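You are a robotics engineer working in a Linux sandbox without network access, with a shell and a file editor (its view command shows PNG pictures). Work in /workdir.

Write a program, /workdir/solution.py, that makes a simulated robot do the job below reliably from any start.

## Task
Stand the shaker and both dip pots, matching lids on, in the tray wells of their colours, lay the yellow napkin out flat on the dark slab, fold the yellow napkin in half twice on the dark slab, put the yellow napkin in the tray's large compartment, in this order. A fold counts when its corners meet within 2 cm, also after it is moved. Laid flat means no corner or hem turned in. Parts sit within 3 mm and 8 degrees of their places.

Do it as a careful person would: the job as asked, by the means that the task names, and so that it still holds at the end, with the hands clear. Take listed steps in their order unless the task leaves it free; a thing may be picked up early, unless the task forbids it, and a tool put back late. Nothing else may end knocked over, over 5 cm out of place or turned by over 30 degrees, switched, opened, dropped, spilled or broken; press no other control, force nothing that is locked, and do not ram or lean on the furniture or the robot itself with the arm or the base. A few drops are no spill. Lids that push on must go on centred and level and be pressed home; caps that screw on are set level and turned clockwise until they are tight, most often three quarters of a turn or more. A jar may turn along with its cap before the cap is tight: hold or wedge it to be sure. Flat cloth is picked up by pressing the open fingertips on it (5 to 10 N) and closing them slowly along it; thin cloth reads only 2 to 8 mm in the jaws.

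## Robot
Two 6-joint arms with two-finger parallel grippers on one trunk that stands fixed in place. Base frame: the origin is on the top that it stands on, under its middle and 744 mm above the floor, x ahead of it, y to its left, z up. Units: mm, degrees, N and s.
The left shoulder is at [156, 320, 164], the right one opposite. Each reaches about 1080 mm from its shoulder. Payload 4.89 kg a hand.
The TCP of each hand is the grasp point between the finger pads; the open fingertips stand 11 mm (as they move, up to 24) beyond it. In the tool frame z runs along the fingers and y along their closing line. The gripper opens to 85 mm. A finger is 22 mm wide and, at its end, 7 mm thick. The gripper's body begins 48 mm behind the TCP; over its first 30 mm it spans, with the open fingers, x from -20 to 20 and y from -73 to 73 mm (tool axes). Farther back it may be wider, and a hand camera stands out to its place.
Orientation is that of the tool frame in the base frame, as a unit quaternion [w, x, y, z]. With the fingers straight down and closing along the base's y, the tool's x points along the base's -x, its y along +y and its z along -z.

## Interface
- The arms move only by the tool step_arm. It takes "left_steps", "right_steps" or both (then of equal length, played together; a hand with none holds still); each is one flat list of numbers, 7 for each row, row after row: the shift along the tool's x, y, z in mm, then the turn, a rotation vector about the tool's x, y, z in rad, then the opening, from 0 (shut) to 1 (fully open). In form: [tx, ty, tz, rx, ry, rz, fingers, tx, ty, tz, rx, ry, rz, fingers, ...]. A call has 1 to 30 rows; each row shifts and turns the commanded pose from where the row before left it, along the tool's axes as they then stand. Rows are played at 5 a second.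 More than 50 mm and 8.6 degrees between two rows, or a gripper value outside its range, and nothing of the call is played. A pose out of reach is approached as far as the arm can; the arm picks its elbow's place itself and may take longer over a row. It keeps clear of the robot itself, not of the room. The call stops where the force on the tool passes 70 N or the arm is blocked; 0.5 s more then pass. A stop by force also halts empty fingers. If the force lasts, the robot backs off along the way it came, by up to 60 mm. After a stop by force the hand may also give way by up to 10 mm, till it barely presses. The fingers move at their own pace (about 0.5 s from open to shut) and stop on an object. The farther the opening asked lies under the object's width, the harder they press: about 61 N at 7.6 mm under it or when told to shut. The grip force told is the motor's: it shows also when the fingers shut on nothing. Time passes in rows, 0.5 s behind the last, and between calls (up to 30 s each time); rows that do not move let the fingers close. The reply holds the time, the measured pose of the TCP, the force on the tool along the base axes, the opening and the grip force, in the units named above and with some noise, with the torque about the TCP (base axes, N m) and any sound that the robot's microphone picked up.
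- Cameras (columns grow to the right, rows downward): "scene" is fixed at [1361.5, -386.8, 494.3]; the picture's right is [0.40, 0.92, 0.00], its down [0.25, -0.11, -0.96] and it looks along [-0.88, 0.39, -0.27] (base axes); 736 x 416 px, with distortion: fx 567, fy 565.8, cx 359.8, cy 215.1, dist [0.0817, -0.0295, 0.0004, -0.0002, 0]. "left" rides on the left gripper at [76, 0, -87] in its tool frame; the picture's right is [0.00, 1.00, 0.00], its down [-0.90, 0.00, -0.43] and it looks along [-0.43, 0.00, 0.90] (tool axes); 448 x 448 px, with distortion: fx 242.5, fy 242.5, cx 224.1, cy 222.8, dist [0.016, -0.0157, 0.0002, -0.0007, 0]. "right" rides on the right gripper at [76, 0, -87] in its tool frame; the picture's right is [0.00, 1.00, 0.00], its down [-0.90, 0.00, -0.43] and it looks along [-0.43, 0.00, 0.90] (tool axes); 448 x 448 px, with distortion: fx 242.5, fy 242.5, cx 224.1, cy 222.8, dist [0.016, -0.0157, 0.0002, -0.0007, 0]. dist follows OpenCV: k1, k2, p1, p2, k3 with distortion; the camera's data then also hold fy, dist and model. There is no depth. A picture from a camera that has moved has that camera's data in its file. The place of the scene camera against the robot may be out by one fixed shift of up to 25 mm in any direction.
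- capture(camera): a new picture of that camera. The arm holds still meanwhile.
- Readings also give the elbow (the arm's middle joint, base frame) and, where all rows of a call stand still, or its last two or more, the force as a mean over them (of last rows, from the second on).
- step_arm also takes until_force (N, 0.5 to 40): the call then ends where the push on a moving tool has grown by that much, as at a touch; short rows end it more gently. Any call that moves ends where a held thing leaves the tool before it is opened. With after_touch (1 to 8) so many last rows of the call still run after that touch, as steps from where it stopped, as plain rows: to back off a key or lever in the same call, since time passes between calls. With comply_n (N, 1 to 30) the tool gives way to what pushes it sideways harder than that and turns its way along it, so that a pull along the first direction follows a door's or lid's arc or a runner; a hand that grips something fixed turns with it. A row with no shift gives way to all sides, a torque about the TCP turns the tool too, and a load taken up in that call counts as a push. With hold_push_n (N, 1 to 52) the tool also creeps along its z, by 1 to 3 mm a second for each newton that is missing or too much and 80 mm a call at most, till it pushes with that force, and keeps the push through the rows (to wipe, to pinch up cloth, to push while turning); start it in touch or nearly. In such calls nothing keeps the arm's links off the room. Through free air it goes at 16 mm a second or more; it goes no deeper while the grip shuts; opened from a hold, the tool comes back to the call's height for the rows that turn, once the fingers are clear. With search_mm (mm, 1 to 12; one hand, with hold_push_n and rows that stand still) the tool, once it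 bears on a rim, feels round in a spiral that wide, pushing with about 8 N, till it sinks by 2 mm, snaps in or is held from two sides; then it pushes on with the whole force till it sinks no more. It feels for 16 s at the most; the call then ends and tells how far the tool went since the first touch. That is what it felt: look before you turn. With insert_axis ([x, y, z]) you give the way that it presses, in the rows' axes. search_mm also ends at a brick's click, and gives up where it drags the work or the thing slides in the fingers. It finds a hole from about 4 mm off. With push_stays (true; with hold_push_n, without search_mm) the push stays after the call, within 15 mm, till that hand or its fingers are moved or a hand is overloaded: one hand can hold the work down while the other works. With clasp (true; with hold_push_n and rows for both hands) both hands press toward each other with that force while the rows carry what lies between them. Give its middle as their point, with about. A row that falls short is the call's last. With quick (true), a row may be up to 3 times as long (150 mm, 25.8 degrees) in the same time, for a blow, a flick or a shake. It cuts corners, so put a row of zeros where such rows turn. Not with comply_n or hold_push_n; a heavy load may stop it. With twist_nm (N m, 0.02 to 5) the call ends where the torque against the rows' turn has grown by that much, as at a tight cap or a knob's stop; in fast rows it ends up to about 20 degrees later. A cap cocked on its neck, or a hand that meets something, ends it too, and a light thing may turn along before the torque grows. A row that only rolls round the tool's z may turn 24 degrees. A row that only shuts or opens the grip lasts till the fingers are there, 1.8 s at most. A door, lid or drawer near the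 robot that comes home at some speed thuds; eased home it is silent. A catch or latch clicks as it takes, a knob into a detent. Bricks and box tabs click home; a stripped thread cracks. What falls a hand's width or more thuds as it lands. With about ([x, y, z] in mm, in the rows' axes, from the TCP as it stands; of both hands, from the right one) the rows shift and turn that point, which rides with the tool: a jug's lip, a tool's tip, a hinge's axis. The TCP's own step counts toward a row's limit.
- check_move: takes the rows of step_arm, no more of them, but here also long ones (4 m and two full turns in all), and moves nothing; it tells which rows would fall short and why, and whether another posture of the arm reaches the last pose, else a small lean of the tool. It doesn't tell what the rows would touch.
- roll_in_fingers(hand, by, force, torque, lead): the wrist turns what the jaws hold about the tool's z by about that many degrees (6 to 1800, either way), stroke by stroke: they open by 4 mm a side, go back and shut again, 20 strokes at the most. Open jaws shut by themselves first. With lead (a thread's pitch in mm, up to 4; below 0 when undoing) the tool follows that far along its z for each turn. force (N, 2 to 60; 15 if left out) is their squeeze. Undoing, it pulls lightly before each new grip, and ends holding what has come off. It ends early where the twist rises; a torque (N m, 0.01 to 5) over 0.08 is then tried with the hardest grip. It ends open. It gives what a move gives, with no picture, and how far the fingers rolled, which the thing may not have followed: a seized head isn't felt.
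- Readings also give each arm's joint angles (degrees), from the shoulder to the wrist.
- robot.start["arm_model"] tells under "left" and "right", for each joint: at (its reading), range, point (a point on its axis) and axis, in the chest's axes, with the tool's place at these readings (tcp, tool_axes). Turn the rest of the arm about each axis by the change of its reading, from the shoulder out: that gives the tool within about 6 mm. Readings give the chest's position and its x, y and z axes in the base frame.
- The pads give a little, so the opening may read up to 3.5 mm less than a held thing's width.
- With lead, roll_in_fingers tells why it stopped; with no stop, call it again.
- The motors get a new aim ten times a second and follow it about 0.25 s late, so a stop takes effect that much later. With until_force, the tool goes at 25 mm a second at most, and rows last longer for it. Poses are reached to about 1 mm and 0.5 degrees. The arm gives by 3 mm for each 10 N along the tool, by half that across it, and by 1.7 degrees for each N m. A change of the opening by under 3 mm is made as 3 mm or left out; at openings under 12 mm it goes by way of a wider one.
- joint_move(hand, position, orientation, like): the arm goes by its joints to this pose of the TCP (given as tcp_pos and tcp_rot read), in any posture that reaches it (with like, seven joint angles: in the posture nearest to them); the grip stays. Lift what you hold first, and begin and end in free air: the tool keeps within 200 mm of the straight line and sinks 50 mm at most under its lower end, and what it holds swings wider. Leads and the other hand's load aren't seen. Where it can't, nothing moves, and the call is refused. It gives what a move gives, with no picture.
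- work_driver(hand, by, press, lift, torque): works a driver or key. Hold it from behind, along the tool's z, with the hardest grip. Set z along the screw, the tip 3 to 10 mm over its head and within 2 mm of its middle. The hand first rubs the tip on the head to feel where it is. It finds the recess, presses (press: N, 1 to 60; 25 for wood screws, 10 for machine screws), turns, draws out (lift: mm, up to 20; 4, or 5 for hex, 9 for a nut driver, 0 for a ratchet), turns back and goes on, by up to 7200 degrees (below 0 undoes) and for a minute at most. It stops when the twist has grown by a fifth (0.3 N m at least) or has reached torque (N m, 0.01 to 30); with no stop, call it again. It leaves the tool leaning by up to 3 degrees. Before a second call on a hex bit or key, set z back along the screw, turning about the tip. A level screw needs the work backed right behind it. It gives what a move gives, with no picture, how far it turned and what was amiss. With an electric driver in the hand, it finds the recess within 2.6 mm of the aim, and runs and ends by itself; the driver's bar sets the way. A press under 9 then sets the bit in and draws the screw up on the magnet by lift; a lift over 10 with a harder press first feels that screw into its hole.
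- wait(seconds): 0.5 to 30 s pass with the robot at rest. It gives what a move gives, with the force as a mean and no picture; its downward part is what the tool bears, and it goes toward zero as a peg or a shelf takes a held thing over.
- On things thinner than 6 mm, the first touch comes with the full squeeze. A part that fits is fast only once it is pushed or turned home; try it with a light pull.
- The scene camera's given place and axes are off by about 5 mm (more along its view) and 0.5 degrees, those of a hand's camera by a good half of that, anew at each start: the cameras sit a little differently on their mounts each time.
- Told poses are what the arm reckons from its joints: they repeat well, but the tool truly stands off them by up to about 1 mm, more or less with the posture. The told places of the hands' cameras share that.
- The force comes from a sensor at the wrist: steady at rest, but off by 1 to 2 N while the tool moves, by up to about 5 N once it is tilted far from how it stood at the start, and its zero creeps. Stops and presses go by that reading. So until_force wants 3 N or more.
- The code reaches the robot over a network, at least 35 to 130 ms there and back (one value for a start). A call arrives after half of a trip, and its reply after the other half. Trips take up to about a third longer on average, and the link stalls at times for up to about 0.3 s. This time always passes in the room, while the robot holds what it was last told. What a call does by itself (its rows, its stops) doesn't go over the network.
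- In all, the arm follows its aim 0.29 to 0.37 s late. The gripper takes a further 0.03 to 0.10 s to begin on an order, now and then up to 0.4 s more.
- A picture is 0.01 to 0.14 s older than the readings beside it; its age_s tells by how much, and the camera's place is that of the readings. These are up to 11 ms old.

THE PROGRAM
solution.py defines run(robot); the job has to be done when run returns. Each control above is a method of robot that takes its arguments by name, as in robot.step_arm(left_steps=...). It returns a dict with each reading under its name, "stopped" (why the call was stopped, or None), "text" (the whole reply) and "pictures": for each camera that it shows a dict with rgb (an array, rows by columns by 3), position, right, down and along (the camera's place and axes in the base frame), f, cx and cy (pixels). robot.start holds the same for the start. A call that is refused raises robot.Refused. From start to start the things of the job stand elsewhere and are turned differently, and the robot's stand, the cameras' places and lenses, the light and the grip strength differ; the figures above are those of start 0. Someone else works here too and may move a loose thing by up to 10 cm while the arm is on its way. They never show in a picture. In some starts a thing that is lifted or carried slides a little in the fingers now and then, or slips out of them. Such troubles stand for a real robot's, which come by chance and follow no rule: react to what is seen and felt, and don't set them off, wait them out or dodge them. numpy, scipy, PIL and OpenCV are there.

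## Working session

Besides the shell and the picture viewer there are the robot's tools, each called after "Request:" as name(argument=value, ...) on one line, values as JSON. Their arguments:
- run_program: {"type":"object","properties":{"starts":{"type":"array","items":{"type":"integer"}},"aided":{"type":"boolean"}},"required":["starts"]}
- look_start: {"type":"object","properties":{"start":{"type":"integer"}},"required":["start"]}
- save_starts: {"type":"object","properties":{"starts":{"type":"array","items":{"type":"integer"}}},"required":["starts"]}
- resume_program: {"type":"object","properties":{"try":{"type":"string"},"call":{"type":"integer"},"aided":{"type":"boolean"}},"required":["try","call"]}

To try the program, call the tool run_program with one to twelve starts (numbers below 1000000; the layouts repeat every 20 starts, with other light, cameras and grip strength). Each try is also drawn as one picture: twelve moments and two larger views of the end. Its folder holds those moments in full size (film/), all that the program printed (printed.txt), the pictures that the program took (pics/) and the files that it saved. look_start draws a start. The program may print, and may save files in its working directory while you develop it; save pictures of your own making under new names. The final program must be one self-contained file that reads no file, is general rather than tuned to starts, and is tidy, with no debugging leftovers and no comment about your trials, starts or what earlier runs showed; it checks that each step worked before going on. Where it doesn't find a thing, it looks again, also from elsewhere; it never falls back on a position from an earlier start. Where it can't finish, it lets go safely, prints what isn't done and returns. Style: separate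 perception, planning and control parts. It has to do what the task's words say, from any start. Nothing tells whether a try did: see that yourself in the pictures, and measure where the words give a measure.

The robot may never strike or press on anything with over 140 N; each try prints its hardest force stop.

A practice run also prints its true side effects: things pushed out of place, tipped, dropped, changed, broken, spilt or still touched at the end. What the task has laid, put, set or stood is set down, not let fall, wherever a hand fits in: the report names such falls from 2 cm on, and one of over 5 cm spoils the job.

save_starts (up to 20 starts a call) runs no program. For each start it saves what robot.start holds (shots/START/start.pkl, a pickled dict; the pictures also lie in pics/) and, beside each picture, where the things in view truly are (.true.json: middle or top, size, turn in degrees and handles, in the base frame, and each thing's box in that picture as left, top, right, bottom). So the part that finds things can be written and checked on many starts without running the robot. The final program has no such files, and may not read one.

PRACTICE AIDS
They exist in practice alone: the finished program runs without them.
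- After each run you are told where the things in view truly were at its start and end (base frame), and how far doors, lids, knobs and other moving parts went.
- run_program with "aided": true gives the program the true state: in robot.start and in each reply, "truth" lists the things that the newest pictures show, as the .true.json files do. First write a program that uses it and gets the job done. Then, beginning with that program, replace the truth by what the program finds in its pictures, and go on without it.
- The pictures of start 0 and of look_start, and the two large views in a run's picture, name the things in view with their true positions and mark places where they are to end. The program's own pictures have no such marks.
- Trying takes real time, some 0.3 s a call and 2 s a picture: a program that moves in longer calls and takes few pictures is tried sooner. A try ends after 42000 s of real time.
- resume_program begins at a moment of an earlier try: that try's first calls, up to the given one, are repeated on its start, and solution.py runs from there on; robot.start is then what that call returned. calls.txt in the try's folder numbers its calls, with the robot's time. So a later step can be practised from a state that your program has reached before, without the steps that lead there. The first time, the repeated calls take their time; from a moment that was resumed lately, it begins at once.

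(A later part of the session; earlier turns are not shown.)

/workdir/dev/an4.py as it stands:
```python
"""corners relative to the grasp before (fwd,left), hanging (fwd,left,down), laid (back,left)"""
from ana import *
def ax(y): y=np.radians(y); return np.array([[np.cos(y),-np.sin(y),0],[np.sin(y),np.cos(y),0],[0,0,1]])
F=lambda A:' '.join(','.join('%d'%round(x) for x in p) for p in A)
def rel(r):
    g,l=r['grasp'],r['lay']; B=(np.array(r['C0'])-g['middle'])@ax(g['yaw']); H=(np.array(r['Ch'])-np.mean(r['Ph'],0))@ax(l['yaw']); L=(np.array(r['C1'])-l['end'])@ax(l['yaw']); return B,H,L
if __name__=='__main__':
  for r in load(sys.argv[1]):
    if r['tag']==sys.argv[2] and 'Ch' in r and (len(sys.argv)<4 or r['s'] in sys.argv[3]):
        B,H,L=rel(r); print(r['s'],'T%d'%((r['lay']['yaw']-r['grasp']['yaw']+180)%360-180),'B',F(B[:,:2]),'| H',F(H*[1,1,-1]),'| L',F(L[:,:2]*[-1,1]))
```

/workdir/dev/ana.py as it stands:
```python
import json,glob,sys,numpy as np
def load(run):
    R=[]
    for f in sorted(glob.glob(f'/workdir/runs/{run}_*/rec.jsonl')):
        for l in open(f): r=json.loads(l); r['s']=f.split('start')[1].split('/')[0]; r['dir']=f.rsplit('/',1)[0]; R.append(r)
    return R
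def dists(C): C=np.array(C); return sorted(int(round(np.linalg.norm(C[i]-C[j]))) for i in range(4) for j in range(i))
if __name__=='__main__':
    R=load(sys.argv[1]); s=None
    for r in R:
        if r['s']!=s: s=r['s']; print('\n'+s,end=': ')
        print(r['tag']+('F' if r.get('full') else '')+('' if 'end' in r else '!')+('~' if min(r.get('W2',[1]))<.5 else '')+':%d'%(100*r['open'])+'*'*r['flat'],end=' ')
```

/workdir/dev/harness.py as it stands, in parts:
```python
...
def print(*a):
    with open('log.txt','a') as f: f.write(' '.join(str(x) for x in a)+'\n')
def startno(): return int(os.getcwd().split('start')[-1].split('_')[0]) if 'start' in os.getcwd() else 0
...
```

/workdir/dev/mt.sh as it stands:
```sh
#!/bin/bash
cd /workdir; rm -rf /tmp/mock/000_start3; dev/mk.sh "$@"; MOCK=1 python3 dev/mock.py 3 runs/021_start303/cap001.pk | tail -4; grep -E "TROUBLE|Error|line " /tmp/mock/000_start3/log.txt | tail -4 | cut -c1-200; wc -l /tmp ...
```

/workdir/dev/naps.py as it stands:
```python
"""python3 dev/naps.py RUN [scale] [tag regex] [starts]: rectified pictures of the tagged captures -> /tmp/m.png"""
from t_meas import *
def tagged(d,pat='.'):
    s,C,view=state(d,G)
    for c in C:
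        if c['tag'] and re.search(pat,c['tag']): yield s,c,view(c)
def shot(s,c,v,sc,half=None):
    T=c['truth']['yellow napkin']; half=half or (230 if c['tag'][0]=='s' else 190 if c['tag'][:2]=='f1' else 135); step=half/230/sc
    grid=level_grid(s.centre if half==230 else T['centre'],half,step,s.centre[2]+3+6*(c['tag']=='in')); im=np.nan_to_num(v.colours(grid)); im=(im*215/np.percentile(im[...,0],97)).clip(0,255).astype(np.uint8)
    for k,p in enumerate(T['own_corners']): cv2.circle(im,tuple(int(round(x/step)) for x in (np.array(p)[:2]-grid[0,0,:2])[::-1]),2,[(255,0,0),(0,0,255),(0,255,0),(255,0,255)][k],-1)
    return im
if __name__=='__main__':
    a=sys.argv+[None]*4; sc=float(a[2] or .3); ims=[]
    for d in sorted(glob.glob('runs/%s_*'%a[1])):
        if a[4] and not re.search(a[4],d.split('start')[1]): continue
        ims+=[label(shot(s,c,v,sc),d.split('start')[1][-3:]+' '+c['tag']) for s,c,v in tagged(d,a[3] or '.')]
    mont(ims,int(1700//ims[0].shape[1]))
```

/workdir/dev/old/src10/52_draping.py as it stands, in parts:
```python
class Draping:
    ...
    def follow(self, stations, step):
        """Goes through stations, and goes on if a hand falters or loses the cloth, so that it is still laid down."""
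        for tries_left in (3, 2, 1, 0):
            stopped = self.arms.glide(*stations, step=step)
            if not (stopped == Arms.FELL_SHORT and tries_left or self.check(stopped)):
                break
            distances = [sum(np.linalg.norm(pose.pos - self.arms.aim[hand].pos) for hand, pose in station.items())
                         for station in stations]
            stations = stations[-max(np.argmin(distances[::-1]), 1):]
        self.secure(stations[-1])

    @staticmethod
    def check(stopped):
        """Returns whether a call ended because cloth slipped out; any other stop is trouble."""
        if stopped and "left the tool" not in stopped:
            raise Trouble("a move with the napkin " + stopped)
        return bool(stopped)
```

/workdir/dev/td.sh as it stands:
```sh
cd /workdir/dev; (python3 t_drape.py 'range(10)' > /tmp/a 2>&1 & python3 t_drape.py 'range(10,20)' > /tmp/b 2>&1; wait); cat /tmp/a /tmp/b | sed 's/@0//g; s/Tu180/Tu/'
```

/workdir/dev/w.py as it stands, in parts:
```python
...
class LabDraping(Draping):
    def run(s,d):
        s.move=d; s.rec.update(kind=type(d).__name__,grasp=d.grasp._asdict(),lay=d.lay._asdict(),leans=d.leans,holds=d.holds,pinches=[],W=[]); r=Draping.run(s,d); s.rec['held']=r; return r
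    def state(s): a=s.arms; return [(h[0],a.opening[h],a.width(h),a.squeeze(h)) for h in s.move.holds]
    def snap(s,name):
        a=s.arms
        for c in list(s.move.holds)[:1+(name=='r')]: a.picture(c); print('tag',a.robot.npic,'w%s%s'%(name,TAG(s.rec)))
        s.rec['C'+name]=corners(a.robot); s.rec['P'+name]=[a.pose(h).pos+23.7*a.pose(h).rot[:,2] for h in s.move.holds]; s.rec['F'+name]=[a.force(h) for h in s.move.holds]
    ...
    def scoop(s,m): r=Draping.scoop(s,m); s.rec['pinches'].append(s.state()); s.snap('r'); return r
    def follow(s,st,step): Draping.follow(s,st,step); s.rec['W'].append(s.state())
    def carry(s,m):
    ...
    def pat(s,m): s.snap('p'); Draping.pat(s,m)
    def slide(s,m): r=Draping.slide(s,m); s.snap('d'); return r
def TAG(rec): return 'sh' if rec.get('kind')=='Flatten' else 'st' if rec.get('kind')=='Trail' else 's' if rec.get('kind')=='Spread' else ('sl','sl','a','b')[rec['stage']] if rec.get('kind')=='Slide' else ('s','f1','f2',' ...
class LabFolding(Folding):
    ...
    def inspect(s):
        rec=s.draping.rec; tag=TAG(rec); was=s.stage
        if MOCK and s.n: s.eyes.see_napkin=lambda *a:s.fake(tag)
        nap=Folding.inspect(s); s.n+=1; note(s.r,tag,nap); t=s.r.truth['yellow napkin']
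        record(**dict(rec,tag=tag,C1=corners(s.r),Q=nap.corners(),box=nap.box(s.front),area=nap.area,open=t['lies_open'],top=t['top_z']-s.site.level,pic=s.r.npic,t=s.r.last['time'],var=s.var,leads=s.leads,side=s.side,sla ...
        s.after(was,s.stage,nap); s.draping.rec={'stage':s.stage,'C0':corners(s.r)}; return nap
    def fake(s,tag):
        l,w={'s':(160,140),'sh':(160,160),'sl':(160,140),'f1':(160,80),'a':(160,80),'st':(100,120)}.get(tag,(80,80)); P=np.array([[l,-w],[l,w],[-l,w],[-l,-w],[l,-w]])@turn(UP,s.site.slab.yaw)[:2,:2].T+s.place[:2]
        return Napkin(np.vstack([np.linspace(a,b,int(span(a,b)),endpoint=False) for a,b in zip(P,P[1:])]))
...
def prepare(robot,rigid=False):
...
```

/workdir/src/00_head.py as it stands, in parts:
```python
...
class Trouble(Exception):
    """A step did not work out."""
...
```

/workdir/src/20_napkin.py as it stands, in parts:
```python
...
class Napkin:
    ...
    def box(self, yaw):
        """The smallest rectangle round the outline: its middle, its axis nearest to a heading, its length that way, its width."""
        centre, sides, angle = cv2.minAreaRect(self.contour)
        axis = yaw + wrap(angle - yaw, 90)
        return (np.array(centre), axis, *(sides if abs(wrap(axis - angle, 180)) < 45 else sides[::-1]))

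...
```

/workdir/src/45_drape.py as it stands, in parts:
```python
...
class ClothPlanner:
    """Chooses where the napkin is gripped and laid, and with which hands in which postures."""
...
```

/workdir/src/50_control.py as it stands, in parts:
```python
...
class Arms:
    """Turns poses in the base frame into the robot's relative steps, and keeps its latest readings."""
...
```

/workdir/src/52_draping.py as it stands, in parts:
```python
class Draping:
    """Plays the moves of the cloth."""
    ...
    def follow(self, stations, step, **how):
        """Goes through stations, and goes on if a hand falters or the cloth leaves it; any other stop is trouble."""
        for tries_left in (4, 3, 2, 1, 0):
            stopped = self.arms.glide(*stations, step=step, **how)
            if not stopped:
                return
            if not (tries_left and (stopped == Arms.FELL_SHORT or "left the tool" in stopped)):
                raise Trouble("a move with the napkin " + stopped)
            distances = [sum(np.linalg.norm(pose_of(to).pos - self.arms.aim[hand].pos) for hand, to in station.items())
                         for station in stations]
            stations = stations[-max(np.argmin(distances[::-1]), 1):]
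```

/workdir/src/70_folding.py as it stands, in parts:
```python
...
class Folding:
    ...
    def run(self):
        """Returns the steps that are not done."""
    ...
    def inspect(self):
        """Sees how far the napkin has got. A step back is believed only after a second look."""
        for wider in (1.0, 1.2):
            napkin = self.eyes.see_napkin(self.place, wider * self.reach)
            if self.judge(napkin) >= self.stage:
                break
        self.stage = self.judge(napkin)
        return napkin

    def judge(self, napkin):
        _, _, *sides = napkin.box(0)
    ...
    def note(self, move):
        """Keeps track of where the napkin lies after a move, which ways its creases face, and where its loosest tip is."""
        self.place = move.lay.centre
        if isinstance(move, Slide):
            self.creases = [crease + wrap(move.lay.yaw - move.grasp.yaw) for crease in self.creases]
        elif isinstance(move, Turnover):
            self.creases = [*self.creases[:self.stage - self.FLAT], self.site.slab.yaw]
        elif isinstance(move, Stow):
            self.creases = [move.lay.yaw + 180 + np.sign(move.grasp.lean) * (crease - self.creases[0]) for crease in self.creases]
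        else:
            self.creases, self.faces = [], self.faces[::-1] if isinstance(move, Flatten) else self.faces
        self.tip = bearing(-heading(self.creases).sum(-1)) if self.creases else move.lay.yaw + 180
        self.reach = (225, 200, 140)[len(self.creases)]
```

```bash
cd /workdir; cat > /tmp/e.py <<'E'
import sys; sys.path.insert(0,'/workdir/dev'); from ed import *
f='src/70_folding.py'
sub(f,'''        self.stage = self.judge(napkin)
        return napkin
''','''        self.stage = self.judge(napkin)
        self.creases = [*self.creases, self.site.slab.yaw][:np.clip(self.stage - self.FLAT, 0, 2)]
        return napkin
''')
sub(f,'''[*self.creases[:self.stage - self.FLAT], self.site.slab.yaw]''','''[*self.creases, self.site.slab.yaw]''')
f='dev/w.py'
sub(f,'def run(s,d):','def run(s,d,done):'); sub(f,'Draping.run(s,d)','Draping.run(s,d,done)')
sub(f,'def follow(s,st,step): Draping.follow(s,st,step)','def follow(s,st,step,**k): Draping.follow(s,st,step,**k)')
sub(f,"('sl','sl','a','b')","('sl','sm','a','b')")
sub(f,"box=nap.box(s.front)","box=nap.box(s.site.slab.yaw)"); sub(f,"leads=s.leads,",""); sub(f,"crease=s.crease","creases=s.creases")
sub(f,"'f1':(160,80)","'sm':(160,160),'f1':(80,160)")
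sub(f,"    def slide(s,m): r=Draping.slide(s,m); s.snap('d'); return r","    def slide(s,m): r=Draping.slide(s,m); s.snap('d'); return r")
E
python3 /tmp/e.py; cat > dev/e42.py <<'E'
def main(robot):
    k=startno()//20%12; eyes=prepare(robot,True); F=LabFolding(eyes); F.LOOKS=14; v=F.var=dict(inset=(22,15)[k%2],press=(4.5,6.5)[k//2%2],trail=(180,180,330)[k//4])
    ClothPlanner.FOLD_INSETS=(v['inset'],15); ClothPlanner.TRAIL=(180,v['trail'],180); Draping.SLIDING_PRESSES={1:9,2:v['press']}
    try: print('left',F.run())
    except Stop: pass
E
dev/mt.sh dev/w.py dev/e42.py; grep -E "^>|napkin" /tmp/mock/000_start3/log.txt | cut -c1-60; cat dev/an3.py
```

```text
    ^^^^^^^^^^
AttributeError: 'LabDraping' object has no attribute 'check'

mock done 3 33
  File "/workdir/solution.py", line 2071, in pinch
  File "/workdir/solution.py", line 1619, in pinch
  File "/workdir/solution.py", line 1632, in close
AttributeError: 'LabDraping' object has no attribute 'check'
1 /tmp/mock/000_start3/rec.jsonl
> s open 0.44 top 26 D [80] vis [321, 277, 337, 179] [27, 17
    self.advance(napkin)
from ana import *
import itertools
V=len(sys.argv)>2
for s,G in itertools.groupby(load(sys.argv[1]),lambda r:r['s']):
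    G=list(G)
    def one(r):
        D=dists(r['C1']); P=r.get('pinches',[])
        grip='' if len(P)<=1 and not(V and r['tag'] in sys.argv[2]) else '('+';'.join(','.join('%g>%g/%d'%tuple(x[1:]) for x in p) for p in P)+')'
        lost='~' if r.get('held') and r['W'] and min(x[2] for x in r['W'][-1])<1 else ''
        return r['tag']+'!'*(not r.get('held'))+lost+grip+' '+str({'s':'%d%%'%(100*r['open'])+('/%d'%D[0] if r['open']>.85 else ''),'f1':D[:2],'a':D[:2]}.get('s' if r['tag'][0]=='s' else r['tag'],D[-1])).replace(' ','')+'=%d'%r['judged']
    print(s,*G[0]['var'].values(),':',' | '.join(map(one,G[1:])),'t%d'%G[-1]['t'])
```

```bash
cd /workdir; cat > /tmp/e.py <<'E'
import sys; sys.path.insert(0,'/workdir/dev'); from ed import *
f='src/52_draping.py'
cut(f,'''            if not stopped:
                return
''','            distances','''            if not (stopped == Arms.FELL_SHORT and tries_left or self.check(stopped)):
                return
''')
open('/workdir/'+f,'a').write('''
    @staticmethod
    def check(stopped):
        """Returns whether a call ended because cloth left a hand; any other stop is trouble."""
        if stopped and "left the tool" not in stopped:
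            raise Trouble("a move with the napkin " + stopped)
        return bool(stopped)
''')
E
python3 /tmp/e.py; dev/mt.sh dev/w.py dev/e42.py; grep -E "^>|napkin" /tmp/mock/000_start3/log.txt | cut -c1-20 | tr '\n' ' '; python3 -c "
L=[1,0,8,5,12,7,16,2,19,9,15,11]
print([1440+20*k+l for k,l in enumerate(L)])"
```

```text
mock done 3 402
10 /tmp/mock/000_start3/rec.jsonl
> s open 0.44 top 26 > s open 0.44 top 26 > sl open 0.44 top 2 > sh open 0.44 top 2 > sm open 0.44 top 2 > f1 open 0.44 top 2 > a open 0.44 top 26 > f2 open 0.44 top 2 > b open 0.44 top 26 > in open 0.44 top 2 [1441, 1460, 1488, 1505, 1532, 1547, 1576, 1582, 1619, 1629, 1655, 1671]
```

Request:
run_program(starts=[1441,1460,1488,1505,1532,1547,1576,1582,1619,1629,1655,1671], aided=true)

```text
start 1441: the program ran to its end; ended at 1576 s after 883 calls; force stops 1, the hardest at 336 N; side effects: tt napkin is still touched; picture: runs/034_start1441/film.png
truly, at the start (base frame, mm): bamboo tasting tray middle [312.0, 471.0, 7.0], turned -170.0 degrees; salsa pot middle [359.0, -258.0, 18.0], turned -30.0 degrees; salsa pot lid middle [431.0, -149.0, 10.0], turned -138.0 degrees; guacamole pot middle [449.0, -337.0, 18.0], turned 132.0 degrees; guacamole pot lid middle [229.0, -128.0, 10.0], turned 9.0 degrees; pepper shaker middle [187.0, -247.0, 27.0], turned 53.0 degrees; yellow napkin middle [213.0, 129.0, 2.0], its own corners [[220.0, 231.0, -2.0], [353.0, 276.0, -3.0], [281.0, 181.0, 0.0], [160.0, -44.0, -3.0]], 43% lying open; dark slab top [284.0, 98.0, -3.0], turned -92.0 degrees; tray's large compartment top [304.0, 514.0, 3.0], turned -170.0 degrees
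truly, at the end (base frame, mm): bamboo tasting tray middle [318.0, 473.0, 7.0], turned -170.0 degrees; salsa pot middle [414.0, 372.0, 24.0], turned -168.0 degrees; salsa pot lid middle [415.0, 373.0, 51.0], turned -38.0 degrees; guacamole pot middle [264.0, 346.0, 24.0], turned 46.0 degrees; guacamole pot lid middle [265.0, 346.0, 51.0], turned -88.0 degrees; pepper shaker middle [279.0, -131.0, 19.0], turned 138.0 degrees; yellow napkin middle [380.0, 267.0, 303.0], its own corners [[383.0, 264.0, 189.0], [400.0, 171.0, 207.0], [479.0, 268.0, 361.0], [369.0, 314.0, 350.0]], 15% lying open; dark slab top [284.0, 98.0, -3.0], turned -92.0 degrees; tray's large compartment top [311.0, 516.0, 3.0], turned -170.0 degrees

start 1460: the program ran to its end; ended at 1139 s after 541 calls; force stops 1, the hardest at 81 N; side effects: none; picture: runs/034_start1460/film.png
truly, at the start (base frame, mm): bamboo tasting tray middle [371.0, 497.0, 5.0], turned -59.0 degrees; salsa pot middle [-82.0, -144.0, 16.0], turned 50.0 degrees; salsa pot lid middle [80.0, -99.0, 8.0], turned -134.0 degrees; guacamole pot middle [105.0, -299.0, 16.0], turned -128.0 degrees; guacamole pot lid middle [194.0, -242.0, 8.0], turned -53.0 degrees; pepper shaker middle [-87.0, 60.0, 24.0], turned -142.0 degrees; yellow napkin middle [242.0, 128.0, 1.0], its own corners [[304.0, 209.0, -3.0], [441.0, 174.0, -4.0], [328.0, 133.0, -2.0], [105.0, 13.0, -3.0]], 43% lying open; dark slab top [222.0, 125.0, -4.0], turned -122.0 degrees; tray's large compartment top [335.0, 476.0, 1.0], turned -59.0 degrees
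truly, at the end (base frame, mm): bamboo tasting tray middle [371.0, 497.0, 5.0], turned -59.0 degrees; salsa pot middle [429.0, 618.0, 21.0], turned 30.0 degrees; salsa pot lid middle [429.0, 618.0, 47.0], turned -134.0 degrees; guacamole pot middle [504.0, 492.0, 21.0], turned 80.0 degrees; guacamole pot lid middle [505.0, 490.0, 47.0], turned 87.0 degrees; pepper shaker middle [467.0, 554.0, 30.0], turned -102.0 degrees; yellow napkin middle [254.0, 160.0, -2.0], its own corners [[311.0, -59.0, -4.0], [470.0, 203.0, -4.0], [209.0, 375.0, 2.0], [41.0, 109.0, -4.0]], 92% lying open; dark slab top [222.0, 125.0, -4.0], turned -122.0 degrees; tray's large compartment top [334.0, 476.0, 1.0], turned -59.0 degrees

start 1488: the program ran to its end; ended at 1077 s after 555 calls; force stops 0; side effects: none; picture: runs/034_start1488/film.png
truly, at the start (base frame, mm): bamboo tasting tray middle [325.0, 463.0, 6.0], turned 74.0 degrees; salsa pot middle [343.0, -161.0, 17.0], turned 150.0 degrees; salsa pot lid middle [449.0, -137.0, 9.0], turned -31.0 degrees; guacamole pot middle [418.0, -297.0, 17.0], turned -87.0 degrees; guacamole pot lid middle [231.0, -295.0, 9.0], turned 124.0 degrees; pepper shaker middle [242.0, -121.0, 26.0], turned -90.0 degrees; yellow napkin middle [215.0, 146.0, 1.0], its own corners [[201.0, 247.0, -3.0], [324.0, 317.0, -4.0], [272.0, 211.0, -2.0], [199.0, -32.0, -3.0]], 43% lying open; dark slab top [298.0, 112.0, -4.0], turned -92.0 degrees; tray's large compartment top [368.0, 451.0, 2.0], turned 74.0 degrees
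truly, at the end (base frame, mm): bamboo tasting tray middle [324.0, 463.0, 6.0], turned 74.0 degrees; salsa pot middle [340.0, -164.0, 17.0], turned 147.0 degrees; salsa pot lid middle [449.0, -137.0, 9.0], turned -31.0 degrees; guacamole pot middle [233.0, 568.0, 23.0], turned 152.0 degrees; guacamole pot lid middle [233.0, 567.0, 50.0], turned 123.0 degrees; pepper shaker middle [210.0, 494.0, 32.0], turned -170.0 degrees; yellow napkin middle [370.0, 449.0, 5.0], its own corners [[274.0, 399.0, 6.0], [273.0, 395.0, 5.0], [279.0, 386.0, 2.0], [273.0, 407.0, 8.0]], 27% lying open; dark slab top [298.0, 112.0, -4.0], turned -92.0 degrees; tray's large compartment top [367.0, 451.0, 2.0], turned 74.0 degrees

start 1505: the program ran to its end; ended at 809 s after 423 calls; force stops 0; side effects: none; picture: runs/034_start1505/film.png
truly, at the start (base frame, mm): bamboo tasting tray middle [463.0, 421.0, 4.0], turned 165.0 degrees; salsa pot middle [7.0, -131.0, 16.0], turned -96.0 degrees; salsa pot lid middle [219.0, -428.0, 8.0], turned 159.0 degrees; guacamole pot middle [333.0, -335.0, 16.0], turned -44.0 degrees; guacamole pot lid middle [149.0, -209.0, 8.0], turned 102.0 degrees; pepper shaker middle [407.0, -252.0, 25.0], turned 47.0 degrees; yellow napkin middle [297.0, 36.0, -1.0], its own corners [[315.0, 137.0, -5.0], [452.0, 169.0, -6.0], [372.0, 81.0, -4.0], [227.0, -129.0, -5.0]], 43% lying open; dark slab top [318.0, 6.0, -6.0], turned -100.0 degrees; tray's large compartment top [475.0, 466.0, 0.0], turned 165.0 degrees
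truly, at the end (base frame, mm): bamboo tasting tray middle [463.0, 421.0, 4.0], turned 165.0 degrees; salsa pot middle [509.0, 282.0, 22.0], turned 164.0 degrees; salsa pot lid middle [509.0, 283.0, 50.0], turned 79.0 degrees; guacamole pot middle [355.0, 324.0, 22.0], turned -114.0 degrees; guacamole pot lid middle [355.0, 323.0, 50.0], turned -108.0 degrees; pepper shaker middle [432.0, 303.0, 31.0], turned 17.0 degrees; yellow napkin middle [475.0, 464.0, 5.0], its own corners [[565.0, 443.0, 3.0], [567.0, 525.0, 3.0], [561.0, 523.0, 2.0], [519.0, 503.0, 0.0]], 26% lying open; dark slab top [318.0, 6.0, -6.0], turned -100.0 degrees; tray's large compartment top [475.0, 466.0, 0.0], turned 165.0 degrees

start 1532: the program ran to its end; ended at 1007 s after 511 calls; force stops 0; side effects: none; picture: runs/034_start1532/film.png
truly, at the start (base frame, mm): bamboo tasting tray middle [336.0, 546.0, 2.0], turned -148.0 degrees; salsa pot middle [465.0, -173.0, 13.0], turned 68.0 degrees; salsa pot lid middle [124.0, -119.0, 6.0], turned 42.0 degrees; guacamole pot middle [268.0, -163.0, 13.0], turned -88.0 degrees; guacamole pot lid middle [370.0, -119.0, 6.0], turned 81.0 degrees; pepper shaker middle [114.0, -239.0, 22.0], turned 132.0 degrees; yellow napkin middle [297.0, 162.0, -2.0], its own corners [[301.0, 264.0, -6.0], [434.0, 312.0, -7.0], [365.0, 216.0, -5.0], [252.0, -12.0, -6.0]], 44% lying open; dark slab top [312.0, 144.0, -8.0], turned -92.0 degrees; tray's large compartment top [312.0, 583.0, -2.0], turned -148.0 degrees
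truly, at the end (base frame, mm): bamboo tasting tray middle [336.0, 546.0, 2.0], turned -148.0 degrees; salsa pot middle [462.0, 490.0, 19.0], turned 38.0 degrees; salsa pot lid middle [461.0, 489.0, 46.0], turned 52.0 degrees; guacamole pot middle [333.0, 409.0, 19.0], turned -178.0 degrees; guacamole pot lid middle [333.0, 409.0, 46.0], turned 60.0 degrees; pepper shaker middle [398.0, 449.0, 28.0], turned 112.0 degrees; yellow napkin middle [296.0, 565.0, 8.0], its own corners [[364.0, 619.0, -1.0], [328.0, 636.0, -1.0], [214.0, 510.0, 14.0], [329.0, 634.0, -1.0]], 25% lying open; dark slab top [312.0, 144.0, -8.0], turned -92.0 degrees; tray's large compartment top [312.0, 583.0, -2.0], turned -148.0 degrees

start 1547: the program ran to its end; ended at 716 s after 382 calls; force stops 0; side effects: none; picture: runs/034_start1547/film.png
truly, at the start (base frame, mm): bamboo tasting tray middle [310.0, 315.0, 2.0], turned 177.0 degrees; salsa pot middle [309.0, -326.0, 13.0], turned 110.0 degrees; salsa pot lid middle [560.0, -298.0, 5.0], turned -119.0 degrees; guacamole pot middle [473.0, -299.0, 13.0], turned 88.0 degrees; guacamole pot lid middle [182.0, -310.0, 5.0], turned -81.0 degrees; pepper shaker middle [450.0, -438.0, 21.0], turned -66.0 degrees; yellow napkin middle [313.0, -40.0, -2.0], its own corners [[306.0, 61.0, -7.0], [433.0, 124.0, -7.0], [375.0, 20.0, -5.0], [283.0, -219.0, -6.0]], 44% lying open; dark slab top [324.0, -70.0, -8.0], turned -88.0 degrees; tray's large compartment top [313.0, 358.0, -2.0], turned 177.0 degrees
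truly, at the end (base frame, mm): bamboo tasting tray middle [310.0, 315.0, 2.0], turned 176.0 degrees; salsa pot middle [378.0, 196.0, 18.0], turned 74.0 degrees; salsa pot lid middle [377.0, 196.0, 45.0], turned -119.0 degrees; guacamole pot middle [228.0, 207.0, 18.0], turned -20.0 degrees; guacamole pot lid middle [227.0, 208.0, 45.0], turned 171.0 degrees; pepper shaker middle [303.0, 201.0, 27.0], turned -127.0 degrees; yellow napkin middle [310.0, 364.0, 2.0], its own corners [[382.0, 282.0, -2.0], [355.0, 380.0, -2.0], [379.0, 295.0, 11.0], [382.0, 285.0, 0.0]], 25% lying open; dark slab top [324.0, -70.0, -8.0], turned -88.0 degrees; tray's large compartment top [312.0, 359.0, -2.0], turned 176.0 degrees

start 1576: the program ran to its end; ended at 1155 s after 548 calls; force stops 0; side effects: none; picture: runs/034_start1576/film.png
truly, at the start (base frame, mm): bamboo tasting tray middle [216.0, 193.0, 7.0], turned -89.0 degrees; salsa pot middle [224.0, -494.0, 19.0], turned 10.0 degrees; salsa pot lid middle [-4.0, -259.0, 11.0], turned 55.0 degrees; guacamole pot middle [274.0, -637.0, 19.0], turned -171.0 degrees; guacamole pot lid middle [379.0, -445.0, 11.0], turned -37.0 degrees; pepper shaker middle [208.0, -389.0, 28.0], turned -48.0 degrees; yellow napkin middle [255.0, -134.0, 2.0], its own corners [[266.0, -33.0, -2.0], [401.0, 8.0, -3.0], [326.0, -85.0, -1.0], [198.0, -305.0, -2.0]], 43% lying open; dark slab top [261.0, -138.0, -3.0], turned -93.0 degrees; tray's large compartment top [169.0, 193.0, 3.0], turned -89.0 degrees; wooden rolling pin middle [-54.0, -961.0, 177.0], turned -85.0 degrees
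truly, at the end (base frame, mm): bamboo tasting tray middle [216.0, 193.0, 7.0], turned -89.0 degrees; salsa pot middle [337.0, 276.0, 25.0], turned -70.0 degrees; salsa pot lid middle [337.0, 275.0, 54.0], turned 75.0 degrees; guacamole pot middle [340.0, 113.0, 25.0], turned 175.0 degrees; guacamole pot lid middle [340.0, 112.0, 54.0], turned -57.0 degrees; pepper shaker middle [338.0, 194.0, 34.0], turned -109.0 degrees; yellow napkin middle [300.0, -118.0, 7.0], its own corners [[274.0, -121.0, -3.0], [294.0, -251.0, -3.0], [399.0, -202.0, 3.0], [311.0, -16.0, 15.0]], 41% lying open; dark slab top [261.0, -138.0, -3.0], turned -93.0 degrees; tray's large compartment top [169.0, 193.0, 3.0], turned -89.0 degrees

start 1582: the program ran to its end; ended at 758 s after 380 calls; force stops 0; side effects: none; picture: runs/034_start1582/film.png
truly, at the start (base frame, mm): bamboo tasting tray middle [295.0, 448.0, 7.0], turned 180.0 degrees; salsa pot middle [378.0, -238.0, 18.0], turned -100.0 degrees; salsa pot lid middle [160.0, -249.0, 11.0], turned -72.0 degrees; guacamole pot middle [115.0, -133.0, 18.0], turned -111.0 degrees; guacamole pot lid middle [216.0, -370.0, 11.0], turned 45.0 degrees; pepper shaker middle [18.0, -190.0, 26.0], turned 72.0 degrees; yellow napkin middle [248.0, 85.0, 4.0], its own corners [[270.0, 184.0, -1.0], [409.0, 209.0, -1.0], [324.0, 126.0, 1.0], [172.0, -79.0, -1.0]], 43% lying open; dark slab top [269.0, 64.0, -2.0], turned -101.0 degrees; tray's large compartment top [296.0, 490.0, 4.0], turned 180.0 degrees
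truly, at the end (base frame, mm): bamboo tasting tray middle [295.0, 446.0, 7.0], turned 180.0 degrees; salsa pot middle [368.0, 334.0, 23.0], turned 8.0 degrees; salsa pot lid middle [368.0, 333.0, 49.0], turned 58.0 degrees; guacamole pot middle [223.0, 336.0, 23.0], turned -41.0 degrees; guacamole pot lid middle [223.0, 337.0, 49.0], turned -65.0 degrees; pepper shaker middle [295.0, 335.0, 32.0], turned -18.0 degrees; yellow napkin middle [293.0, 495.0, 9.0], its own corners [[380.0, 427.0, 6.0], [293.0, 485.0, 7.0], [309.0, 416.0, 4.0], [367.0, 425.0, 4.0]], 25% lying open; dark slab top [269.0, 64.0, -2.0], turned -101.0 degrees; tray's large compartment top [296.0, 488.0, 4.0], turned 180.0 degrees

start 1619: the program ran to its end; ended at 1289 s after 589 calls; force stops 1, the hardest at 133 N; side effects: none; picture: runs/034_start1619/film.png
truly, at the start (base frame, mm): bamboo tasting tray middle [315.0, 385.0, 0.0], turned 7.0 degrees; salsa pot middle [20.0, -229.0, 10.0], turned -87.0 degrees; salsa pot lid middle [188.0, -298.0, 3.0], turned -177.0 degrees; guacamole pot middle [429.0, -447.0, 10.0], turned -31.0 degrees; guacamole pot lid middle [265.0, -375.0, 3.0], turned 15.0 degrees; pepper shaker middle [335.0, -255.0, 19.0], turned 108.0 degrees; yellow napkin middle [292.0, 9.0, -4.0], its own corners [[291.0, 112.0, -8.0], [421.0, 166.0, -9.0], [357.0, 67.0, -7.0], [250.0, -173.0, -8.0]], 43% lying open; tray's large compartment top [321.0, 343.0, -4.0], turned 7.0 degrees
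truly, at the end (base frame, mm): bamboo tasting tray middle [315.0, 385.0, 0.0], turned 7.0 degrees; salsa pot middle [228.0, 486.0, 16.0], turned 155.0 degrees; salsa pot lid middle [227.0, 486.0, 42.0], turned 43.0 degrees; guacamole pot middle [374.0, 505.0, 16.0], turned 178.0 degrees; guacamole pot lid middle [374.0, 507.0, 42.0], turned -75.0 degrees; pepper shaker middle [302.0, 495.0, 25.0], turned 28.0 degrees; yellow napkin middle [368.0, 27.0, -1.0], its own corners [[308.0, 17.0, -9.0], [404.0, 97.0, -9.0], [414.0, -47.0, -9.0], [389.0, -169.0, -8.0]], 47% lying open; dark slab top [306.0, -3.0, -10.0], turned -96.0 degrees; tray's large compartment top [321.0, 343.0, -4.0], turned 7.0 degrees

start 1629: the program ran to its end; ended at 720 s after 388 calls; force stops 0; side effects: none; picture: runs/034_start1629/film.png
truly, at the start (base frame, mm): bamboo tasting tray middle [323.0, 432.0, 1.0], turned -102.0 degrees; salsa pot middle [409.0, -265.0, 12.0], turned -143.0 degrees; salsa pot lid middle [322.0, -407.0, 4.0], turned 134.0 degrees; guacamole pot middle [431.0, -389.0, 12.0], turned 157.0 degrees; guacamole pot lid middle [156.0, -314.0, 4.0], turned 41.0 degrees; pepper shaker middle [313.0, -288.0, 21.0], turned 127.0 degrees; yellow napkin middle [323.0, 13.0, -4.0], its own corners [[328.0, 116.0, -9.0], [461.0, 163.0, -9.0], [391.0, 68.0, -7.0], [277.0, -161.0, -8.0]], 43% lying open; dark slab top [313.0, 25.0, -10.0], turned -96.0 degrees; tray's large compartment top [278.0, 441.0, -3.0], turned -102.0 degrees
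truly, at the end (base frame, mm): bamboo tasting tray middle [322.0, 432.0, 1.0], turned -102.0 degrees; salsa pot middle [457.0, 485.0, 18.0], turned 147.0 degrees; salsa pot lid middle [457.0, 485.0, 46.0], turned -56.0 degrees; guacamole pot middle [425.0, 330.0, 18.0], turned -55.0 degrees; guacamole pot lid middle [425.0, 330.0, 46.0], turned -74.0 degrees; pepper shaker middle [439.0, 406.0, 27.0], turned -93.0 degrees; yellow napkin middle [273.0, 442.0, 1.0], its own corners [[236.0, 371.0, -3.0], [340.0, 353.0, -1.0], [328.0, 351.0, -2.0], [329.0, 348.0, -1.0]], 26% lying open; dark slab top [313.0, 25.0, -10.0], turned -96.0 degrees; tray's large compartment top [278.0, 441.0, -3.0], turned -102.0 degrees

start 1655: the program ran to its end; ended at 968 s after 496 calls; force stops 2, the hardest at 74 N; side effects: none; picture: runs/034_start1655/film.png
truly, at the start (base frame, mm): bamboo tasting tray middle [295.0, 412.0, 1.0], turned -156.0 degrees; salsa pot middle [394.0, -447.0, 12.0], turned 70.0 degrees; salsa pot lid middle [495.0, -461.0, 4.0], turned 96.0 degrees; guacamole pot middle [476.0, -316.0, 12.0], turned -3.0 degrees; guacamole pot lid middle [375.0, -297.0, 4.0], turned 92.0 degrees; pepper shaker middle [245.0, -348.0, 21.0], turned 85.0 degrees; yellow napkin middle [327.0, -14.0, -4.0], its own corners [[315.0, 87.0, -9.0], [439.0, 156.0, -9.0], [386.0, 49.0, -7.0], [308.0, -193.0, -8.0]], 44% lying open; dark slab top [302.0, -7.0, -10.0], turned -84.0 degrees; tray's large compartment top [277.0, 454.0, -4.0], turned -156.0 degrees; wooden rolling pin middle [134.0, -870.0, 169.0], turned -76.0 degrees
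truly, at the end (base frame, mm): bamboo tasting tray middle [295.0, 412.0, 1.0], turned -156.0 degrees; salsa pot middle [417.0, 334.0, 18.0], turned 21.0 degrees; salsa pot lid middle [418.0, 333.0, 46.0], turned 65.0 degrees; guacamole pot middle [273.0, 270.0, 18.0], turned -94.0 degrees; guacamole pot lid middle [273.0, 269.0, 46.0], turned 22.0 degrees; pepper shaker middle [345.0, 303.0, 27.0], turned 5.0 degrees; yellow napkin middle [392.0, 32.0, -10.0], its own corners [[568.0, -115.0, -24.0], [249.0, -149.0, -4.0], [213.0, 175.0, -9.0], [511.0, 174.0, -8.0]], 98% lying open; dark slab top [302.0, -7.0, -10.0], turned -84.0 degrees; tray's large compartment top [277.0, 454.0, -4.0], turned -156.0 degrees

start 1671: the program ran to its end; ended at 1044 s after 582 calls; force stops 0; side effects: none; picture: runs/034_start1671/film.png
truly, at the start (base frame, mm): bamboo tasting tray middle [334.0, 465.0, 5.0], turned 174.0 degrees; salsa pot middle [438.0, -195.0, 16.0], turned 172.0 degrees; salsa pot lid middle [189.0, -321.0, 9.0], turned 140.0 degrees; guacamole pot middle [287.0, -283.0, 16.0], turned 73.0 degrees; guacamole pot lid middle [249.0, -433.0, 9.0], turned 157.0 degrees; pepper shaker middle [76.0, -198.0, 25.0], turned 138.0 degrees; yellow napkin middle [251.0, 64.0, 1.0], its own corners [[278.0, 162.0, -3.0], [419.0, 180.0, -4.0], [329.0, 101.0, -2.0], [168.0, -95.0, -3.0]], 43% lying open; dark slab top [282.0, 66.0, -5.0], turned -95.0 degrees; tray's large compartment top [339.0, 507.0, 1.0], turned 174.0 degrees
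truly, at the end (base frame, mm): bamboo tasting tray middle [335.0, 465.0, 5.0], turned 174.0 degrees; salsa pot middle [396.0, 345.0, 22.0], turned -135.0 degrees; salsa pot lid middle [396.0, 344.0, 48.0], turned 21.0 degrees; guacamole pot middle [248.0, 360.0, 22.0], turned 33.0 degrees; guacamole pot lid middle [246.0, 360.0, 48.0], turned 34.0 degrees; pepper shaker middle [322.0, 353.0, 30.0], turned 107.0 degrees; yellow napkin middle [326.0, 64.0, 1.0], its own corners [[368.0, 205.0, 3.0], [262.0, -12.0, 7.0], [247.0, -126.0, -3.0], [414.0, -15.0, 7.0]], 43% lying open; dark slab top [282.0, 66.0, -5.0], turned -95.0 degrees; tray's large compartment top [339.0, 508.0, 1.0], turned 174.0 degrees
```

```bash
cd /workdir/dev; python3 an3.py 034; cd ..; for d in runs/034_*; do echo ${d##*start} $(grep -E "RIGID|^(grey|red|green|napkin)" $d/log.txt | cut -c1-90 | uniq -c | sed 's/^ *1 //' | tr '\n' ';' | cut -c1-500); done
```

```text
1441 22 4.5 180 : s 61%=0 | sl 62%=0 | sh 96%/313=1 | sm 96%/311=1 | f1 [9,11]=2 | a [11,13]=2 | f2 13=3 | b 14=3 | in! 188=0 | sh! 15%=0 t1374
1460 15 4.5 180 : s 68%=0 | sl 67%=0 | sh 93%/312=1 | sm 96%/310=1 | f1 [7,13]=2 | a [2,13]=2 | a [3,14]=2 | a [3,14]=2 | a [4,14]=2 | st 56%=0 | s 59%=0 | s 90%/286=0 | sl 91%/285=0 | sh 92%/306=1 t1138
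1488 22 6.5 180 : sl 43%=0 | s 67%=0 | sl 67%=0 | sh 97%/319=1 | sm 98%/316=1 | f1 [5,5]=2 | a [6,10]=2 | f2! 327=2 | f2 12=3 | b 12=3 | in 23=4 t1076
1505 15 6.5 180 : s 67%=0 | sl 67%=0 | sh 96%/291=0 | sl 95%/287=0 | sh 97%/310=1 | sm 99%/319=1 | f1 [12,16]=2 | a [12,15]=2 | f2 16=3 | b 17=3 | in 82=4 t808
1532 22 4.5 180 : s 66%=0 | sl 66%=0 | sh 97%/313=0 | sl 96%/318=0 | sh 90%/254=0 | sl 88%/252=0 | sh 98%/316=1 | sm 98%/316=1 | f1 [16,53]=2 | a [18,58]=2 | f2 144=3 | b 143=3 | b 138=3 | in 186=0 t1006
1547 15 4.5 180 : s 67%=0 | sl 67%=0 | sh 96%/289=1 | sm 95%/288=1 | f1 [4,20]=2 | a [3,20]=2 | f2 26=3 | b 29=3 | in 102=4 t716
1576 22 6.5 180 : s 68%=0 | sl 70%=0 | sl 67%=0 | sh 98%/317=1 | sm 98%/316=1 | f1 [12,12]=2 | a [7,10]=0 | st(0>0/16;2>2/8) 36%=0 | s 36%=0 | st 38%=0 | s 42%=0 | s 56%=0 | s 47%=0 | st 41%=0 t1154
1582 15 6.5 180 : s 65%=0 | sl 63%=0 | sh 97%/313=1 | sm 97%/317=1 | f1 [9,10]=2 | a [9,10]=2 | f2 15=3 | b 15=3 | in 105=4 t758
1619 22 4.5 330 : s 68%=0 | sl 67%=0 | sh 98%/316=1 | sm 98%/320=1 | f1 [6,7]=2 | a [5,6]=2 | f2 16=3 | b 18=3 | in! 166=0 | st 25%=0 | s 31%=0 | sl 32%=0 | s 31%=0 | st 47%=0 t1288
1629 15 4.5 330 : s 68%=0 | sl 67%=0 | sh 98%/316=1 | sm 97%/319=1 | f1 [8,9]=2 | a [9,11]=2 | f2 15=3 | b 16=3 | in 106=4 t719
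1655 22 6.5 330 : s 66%=0 | sl 65%=0 | sh 96%/314=0 | sl 96%/317=0 | sh 99%/290=0 | sl 97%/286=0 | sh 98%/291=0 | sl 97%/294=0 | sh 100%/293=0 | sl 97%/289=0 | sh 100%/303=0 | sl 99%/300=0 | sh 99%/297=0 | sl 98%/295=0 t967
1671 15 6.5 330 : s 69%=0 | sl 68%=0 | sh 97%/310=0 | sl 93%/298=0 | sh 98%/309=0 | s 98%/310=1 | sm 97%/306=1 | sm 93%/305=1 | sm 87%/285=1 | sm 84%=0 | sl 77%=0 | sl 69%=0 | sl 57%=0 | st(0>0/25;2>1.6/18) 43%=0 t1044
1441 grey shaker: a move stopped in row 8 (right hand): the held thing left the tool; the comma; 4 grey shaker: the fingers didn't get round it;green pot: a move stopped in row 5 (right hand): the held thing left the tool; the command;RIGID 438.9/z-15/t98 1.6/z6/t0 0.9/z6/t0 1.0/z40/t0 0.0/z40/t0;napkin: a move with the napkin stopped in row 1 (left hand): the force on the tool passed ; 20 napkin: the napkin isn't to be seen;
1460 RIGID 0.6/z5/t0 1.3/z5/t0 0.2/z5/t0 0.0/z39/t0 2.2/z39/t0;
1488 5 red pot: the red well isn't where it should be;RIGID 1.7/z6/t0 604.7/z0/t0 1.4/z6/t0 112.3/z0/t0 1.0/z41/t0;napkin: a move stopped in row 18 (right hand): the held thing left the tool; the commanded;
1505 RIGID 0.8/z6/t0 1.5/z6/t0 0.2/z6/t0 1.0/z42/t0 1.0/z42/t0;
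1532 green pot: the fingers didn't get round it;RIGID 1.2/z6/t0 2.3/z6/t0 0.9/z6/t0 1.4/z41/t0 0.0/z41/t0;
1547 RIGID 1.0/z6/t0 1.7/z6/t0 1.0/z6/t0 1.0/z40/t0 1.4/z40/t0;
1576 red lid: a move stopped in row 12 (left hand): the held thing left the tool; the commanded;RIGID 1.7/z6/t0 1.0/z6/t0 2.0/z6/t0 1.0/z43/t0 1.0/z43/t0;
1582 RIGID 0.5/z6/t0 1.8/z6/t0 0.5/z6/t0 1.0/z39/t0 1.0/z39/t0;
1619 red pot: the red pot isn't where it should be;RIGID 0.9/z6/t0 1.6/z6/t0 0.6/z6/t0 1.0/z39/t0 2.0/z39/t0;napkin: a move with the napkin stopped in row 1 (left hand): the force on the tool passed ;napkin: the napkin isn't to be seen;
1629 RIGID 1.5/z7/t0 1.3/z6/t0 1.2/z6/t0 0.0/z43/t0 0.0/z43/t0;
1655 RIGID 1.4/z6/t0 1.4/z6/t0 0.7/z6/t0 1.4/z42/t0 1.0/z42/t0;
1671 red pot: the fingers didn't get round it;red lid: it doesn't come home;RIGID 1.5/z6/t0 1.1/z6/t0 1.5/z6/t0 1.0/z40/t0 2.0/z40/t0;
```

```bash
cd /workdir; for s in 1441 1619 1629; do echo == $s; awk '/^> b /{p=1} p' runs/034_start$s/log.txt | grep -v cap | head -17 | cut -c1-210; done; cat dev/hg.py; cat dev/an7.py
```

```text
== 1441
> b open 0.26 top 20 D [7, 7, 7, 8, 12, 13] vis [156, 155, 165, 161] [4, 6, 9, 0] 160
  #546 t997.4 step R [440.8, -285.7, 366.4] F[-0.5, -0.2, -0.2] w84.8 g0  
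  #547 t1002.6 step L [540.8, -25.4, 153.1] F[-0.7, 0.6, 0.7] w85.2 g0  
  #549 t1006.3 step L [505.9, -24.1, -9.5] F[0.7, 1.0, -0.7] w85.2 g0  
  #550 t1010.7 step L [533.1, -24.8, 24.6] F[-0.8, 1.3, -0.6] w9.2 g0  
  #551 t1012.1 step L [532.9, -24.7, 24.6] F[-0.6, 1.4, -0.3] w2.8 g55  
tag 147 wrin
  #553 t1019.0 step L [302.3, 557.4, 260.4] F[-0.6, 0.4, 0.1] w2.8 g54  
  #554 t1020.4 step L [281.4, 640.2, 261.4] F[-0.4, -0.3, 0.8] w2.8 g54  
  #555 t1027.1 step L [309.9, 481.4, 53.3] F[-1.1, 0.7, 0.8] w2.8 g55  
  #556 t1028.5 step L [314.2, 457.1, 38.2] F[-0.8, 0.8, 2.5] w2.8 g55  
tag 148 wdin
  #558 t1030.0 step L [313.9, 457.0, 43.0] F[-0.2, 0.5, 1.2] w30.0 g0  
  #559 t1031.6 step L [319.6, 427.2, 64.8] F[-1.2, 1.1, 1.5] w30.0 g0  
tag 149 wpin
  #561 t1034.5 step L [315.0, 452.9, 35.1] F[0.3, 0.1, 0.8] w10.4 g0  
  #562 t1035.7 wait L [315.0, 452.9, 35.0] F[0.7, 0.1, 0.8] w10.4 g0 R [440.8, -285.6, 366.4] F[-0.6, -0.4, 0.0] w84.8 g0  
== 1619
> b open 0.26 top 33 D [2, 11, 15, 16, 16, 17] vis [159, 162, 160, 157] [2, 8, 0, 2] 160
  #418 t885.2 step R [493.9, -164.5, 415.5] F[-0.3, 1.5, -0.6] w85.0 g0  
  #419 t888.5 step L [565.1, -34.3, 150.6] F[0.1, 0.2, 0.4] w85.0 g0  
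  #421 t892.3 step L [530.1, -31.3, -12.8] F[2.3, 1.8, 0.3] w85.0 g0  
  #422 t896.7 step L [555.8, -30.3, 20.7] F[1.4, 0.8, 0.4] w9.1 g0  
  #423 t902.7 step L [555.9, -30.3, 20.5] F[1.2, 0.7, 0.4] w3.1 g23  
tag 76 wrin
  #425 t908.7 step L [331.7, 211.0, 257.4] F[0.0, 0.7, -0.2] w3.1 g23  
  #426 t915.5 step L [313.7, 372.7, 48.0] F[0.9, -0.4, 0.4] w3.1 g23  
  #427 t917.7 step L [310.8, 397.3, 33.4] F[1.4, -0.1, 1.6] w3.1 g49  
tag 77 wdin
  #429 t919.3 step L [310.8, 397.4, 37.4] F[0.4, 0.1, 0.1] w30.1 g0  
  #430 t920.9 step L [307.2, 427.2, 59.9] F[0.4, 0.3, 0.9] w30.1 g0  
tag 78 wpin
  #432 t923.9 step L [310.5, 401.7, 30.4] F[-0.1, 1.1, 0.7] w9.1 g0  
  #433 t925.0 wait L [310.5, 401.8, 30.5] F[-0.2, 1.1, 0.5] w9.1 g0 R [494.1, -164.7, 415.4] F[0.0, 1.4, -0.1] w85.0 g0  
  #434 t926.5 step L [310.7, 401.9, 28.3] F[-0.2, 1.1, 0.3] w9.1 g0  
== 1629
> b open 0.27 top 21 D [5, 10, 13, 14, 16, 16] vis [158, 150, 166, 166] [3, 6, 8, 5] 160
  #360 t667.5 step R [393.0, -193.1, 367.1] F[-0.3, -0.4, -0.8] w84.7 g0  
  #361 t672.8 step L [567.7, -55.8, 147.7] F[-0.2, 0.5, 0.9] w85.3 g0  
  #363 t676.3 step L [532.2, -51.9, -14.8] F[-2.2, -0.6, 3.6] w85.3 g0  
  #364 t680.5 step L [558.8, -52.5, 18.7] F[-2.5, -0.9, 3.6] w8.8 g0  
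  #365 t681.8 step L [558.7, -52.5, 18.6] F[-2.6, -1.1, 4.1] w2.7 g62  
tag 64 wrin
  #367 t688.5 step L [320.3, 490.8, 256.7] F[-1.1, -0.4, 1.5] w2.7 g62  
  #368 t689.8 step L [298.8, 567.2, 258.1] F[-1.9, -0.9, 1.2] w2.7 g63  
  #369 t696.4 step L [264.2, 401.3, 45.3] F[-1.3, 1.1, 0.2] w2.7 g63  
  #370 t697.7 step L [258.4, 376.8, 30.3] F[-1.3, 1.9, 1.3] w2.7 g63  
tag 65 wdin
  #372 t699.0 step L [258.3, 376.4, 38.7] F[-1.4, 1.2, 0.2] w29.9 g0  
  #373 t700.5 step L [252.4, 347.3, 60.9] F[-1.8, 1.2, 0.1] w29.9 g0  
tag 66 wpin
  #375 t703.4 step L [259.1, 377.5, 28.8] F[-0.9, -0.2, 1.3] w10.5 g0  
  #376 t704.4 wait L [259.1, 377.5, 28.8] F[-1.3, -0.4, 1.3] w10.5 g0 R [393.1, -193.1, 367.1] F[-0.3, -0.3, -0.5] w84.7 g0  
"""python3 dev/hg.py RUN tagre [startre]: scene crops of the hanging cloth and whole wrist pictures"""
from naps import *
a=sys.argv+[None]*2; ims=[]
for d in sorted(glob.glob('runs/%s_*'%a[1])):
    if a[3] and not re.search(a[3],d.split('start')[1]): continue
    for n,tag in re.findall(r'^tag (\d+) (\S+)',open(d+'/log.txt').read(),re.M):
        if not re.search(a[2],tag): continue
        c=pickle.load(open(d+'/cap%03d.pk'%int(n),'rb')); im=np.asarray(c['pic']['rgb'])
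        if c['cam']=='scene': u,v=Camera(c['pic']).pixels(np.array(c['truth']['yellow napkin']['centre'])); im=cv2.getRectSubPix(im,(150,150),(u,v))
        ims.append(label(cv2.resize(im,(280,280),interpolation=cv2.INTER_CUBIC),d.split('start')[1][-3:]+' '+tag+' '+c['cam'][0]))
mont(ims,6)
"""stows"""
from an4 import *
for run in sys.argv[1:]:
  for r in load(run):
    if r['tag']=='in' and 'Cd' in r:
        g=r['grasp']; c,yaw,_=r['slab']; b=r['box']; A=ax(r['lay']['yaw'])
        print(r['s'],'lean',g['lean'],r['leans'],list(r['holds'].items()),'T%d'%((r['lay']['yaw']-g['yaw']+180)%360-180),'cr',r['crease'],'ins',F([((np.array(r['C0']).mean(0)-g['middle'])@ax(yaw))[:2]]),'box',F([b[2:]]),'%.0f'%((b[1]-r['lay']['yaw']+45)%90-45),'err',F([((np.r_[b[0],0]-r['lay']['centre'])@A)[:2]]),'open',r['open'],'D',dists(r['C0'])[-1],dists(r['C1'])[-1])
```

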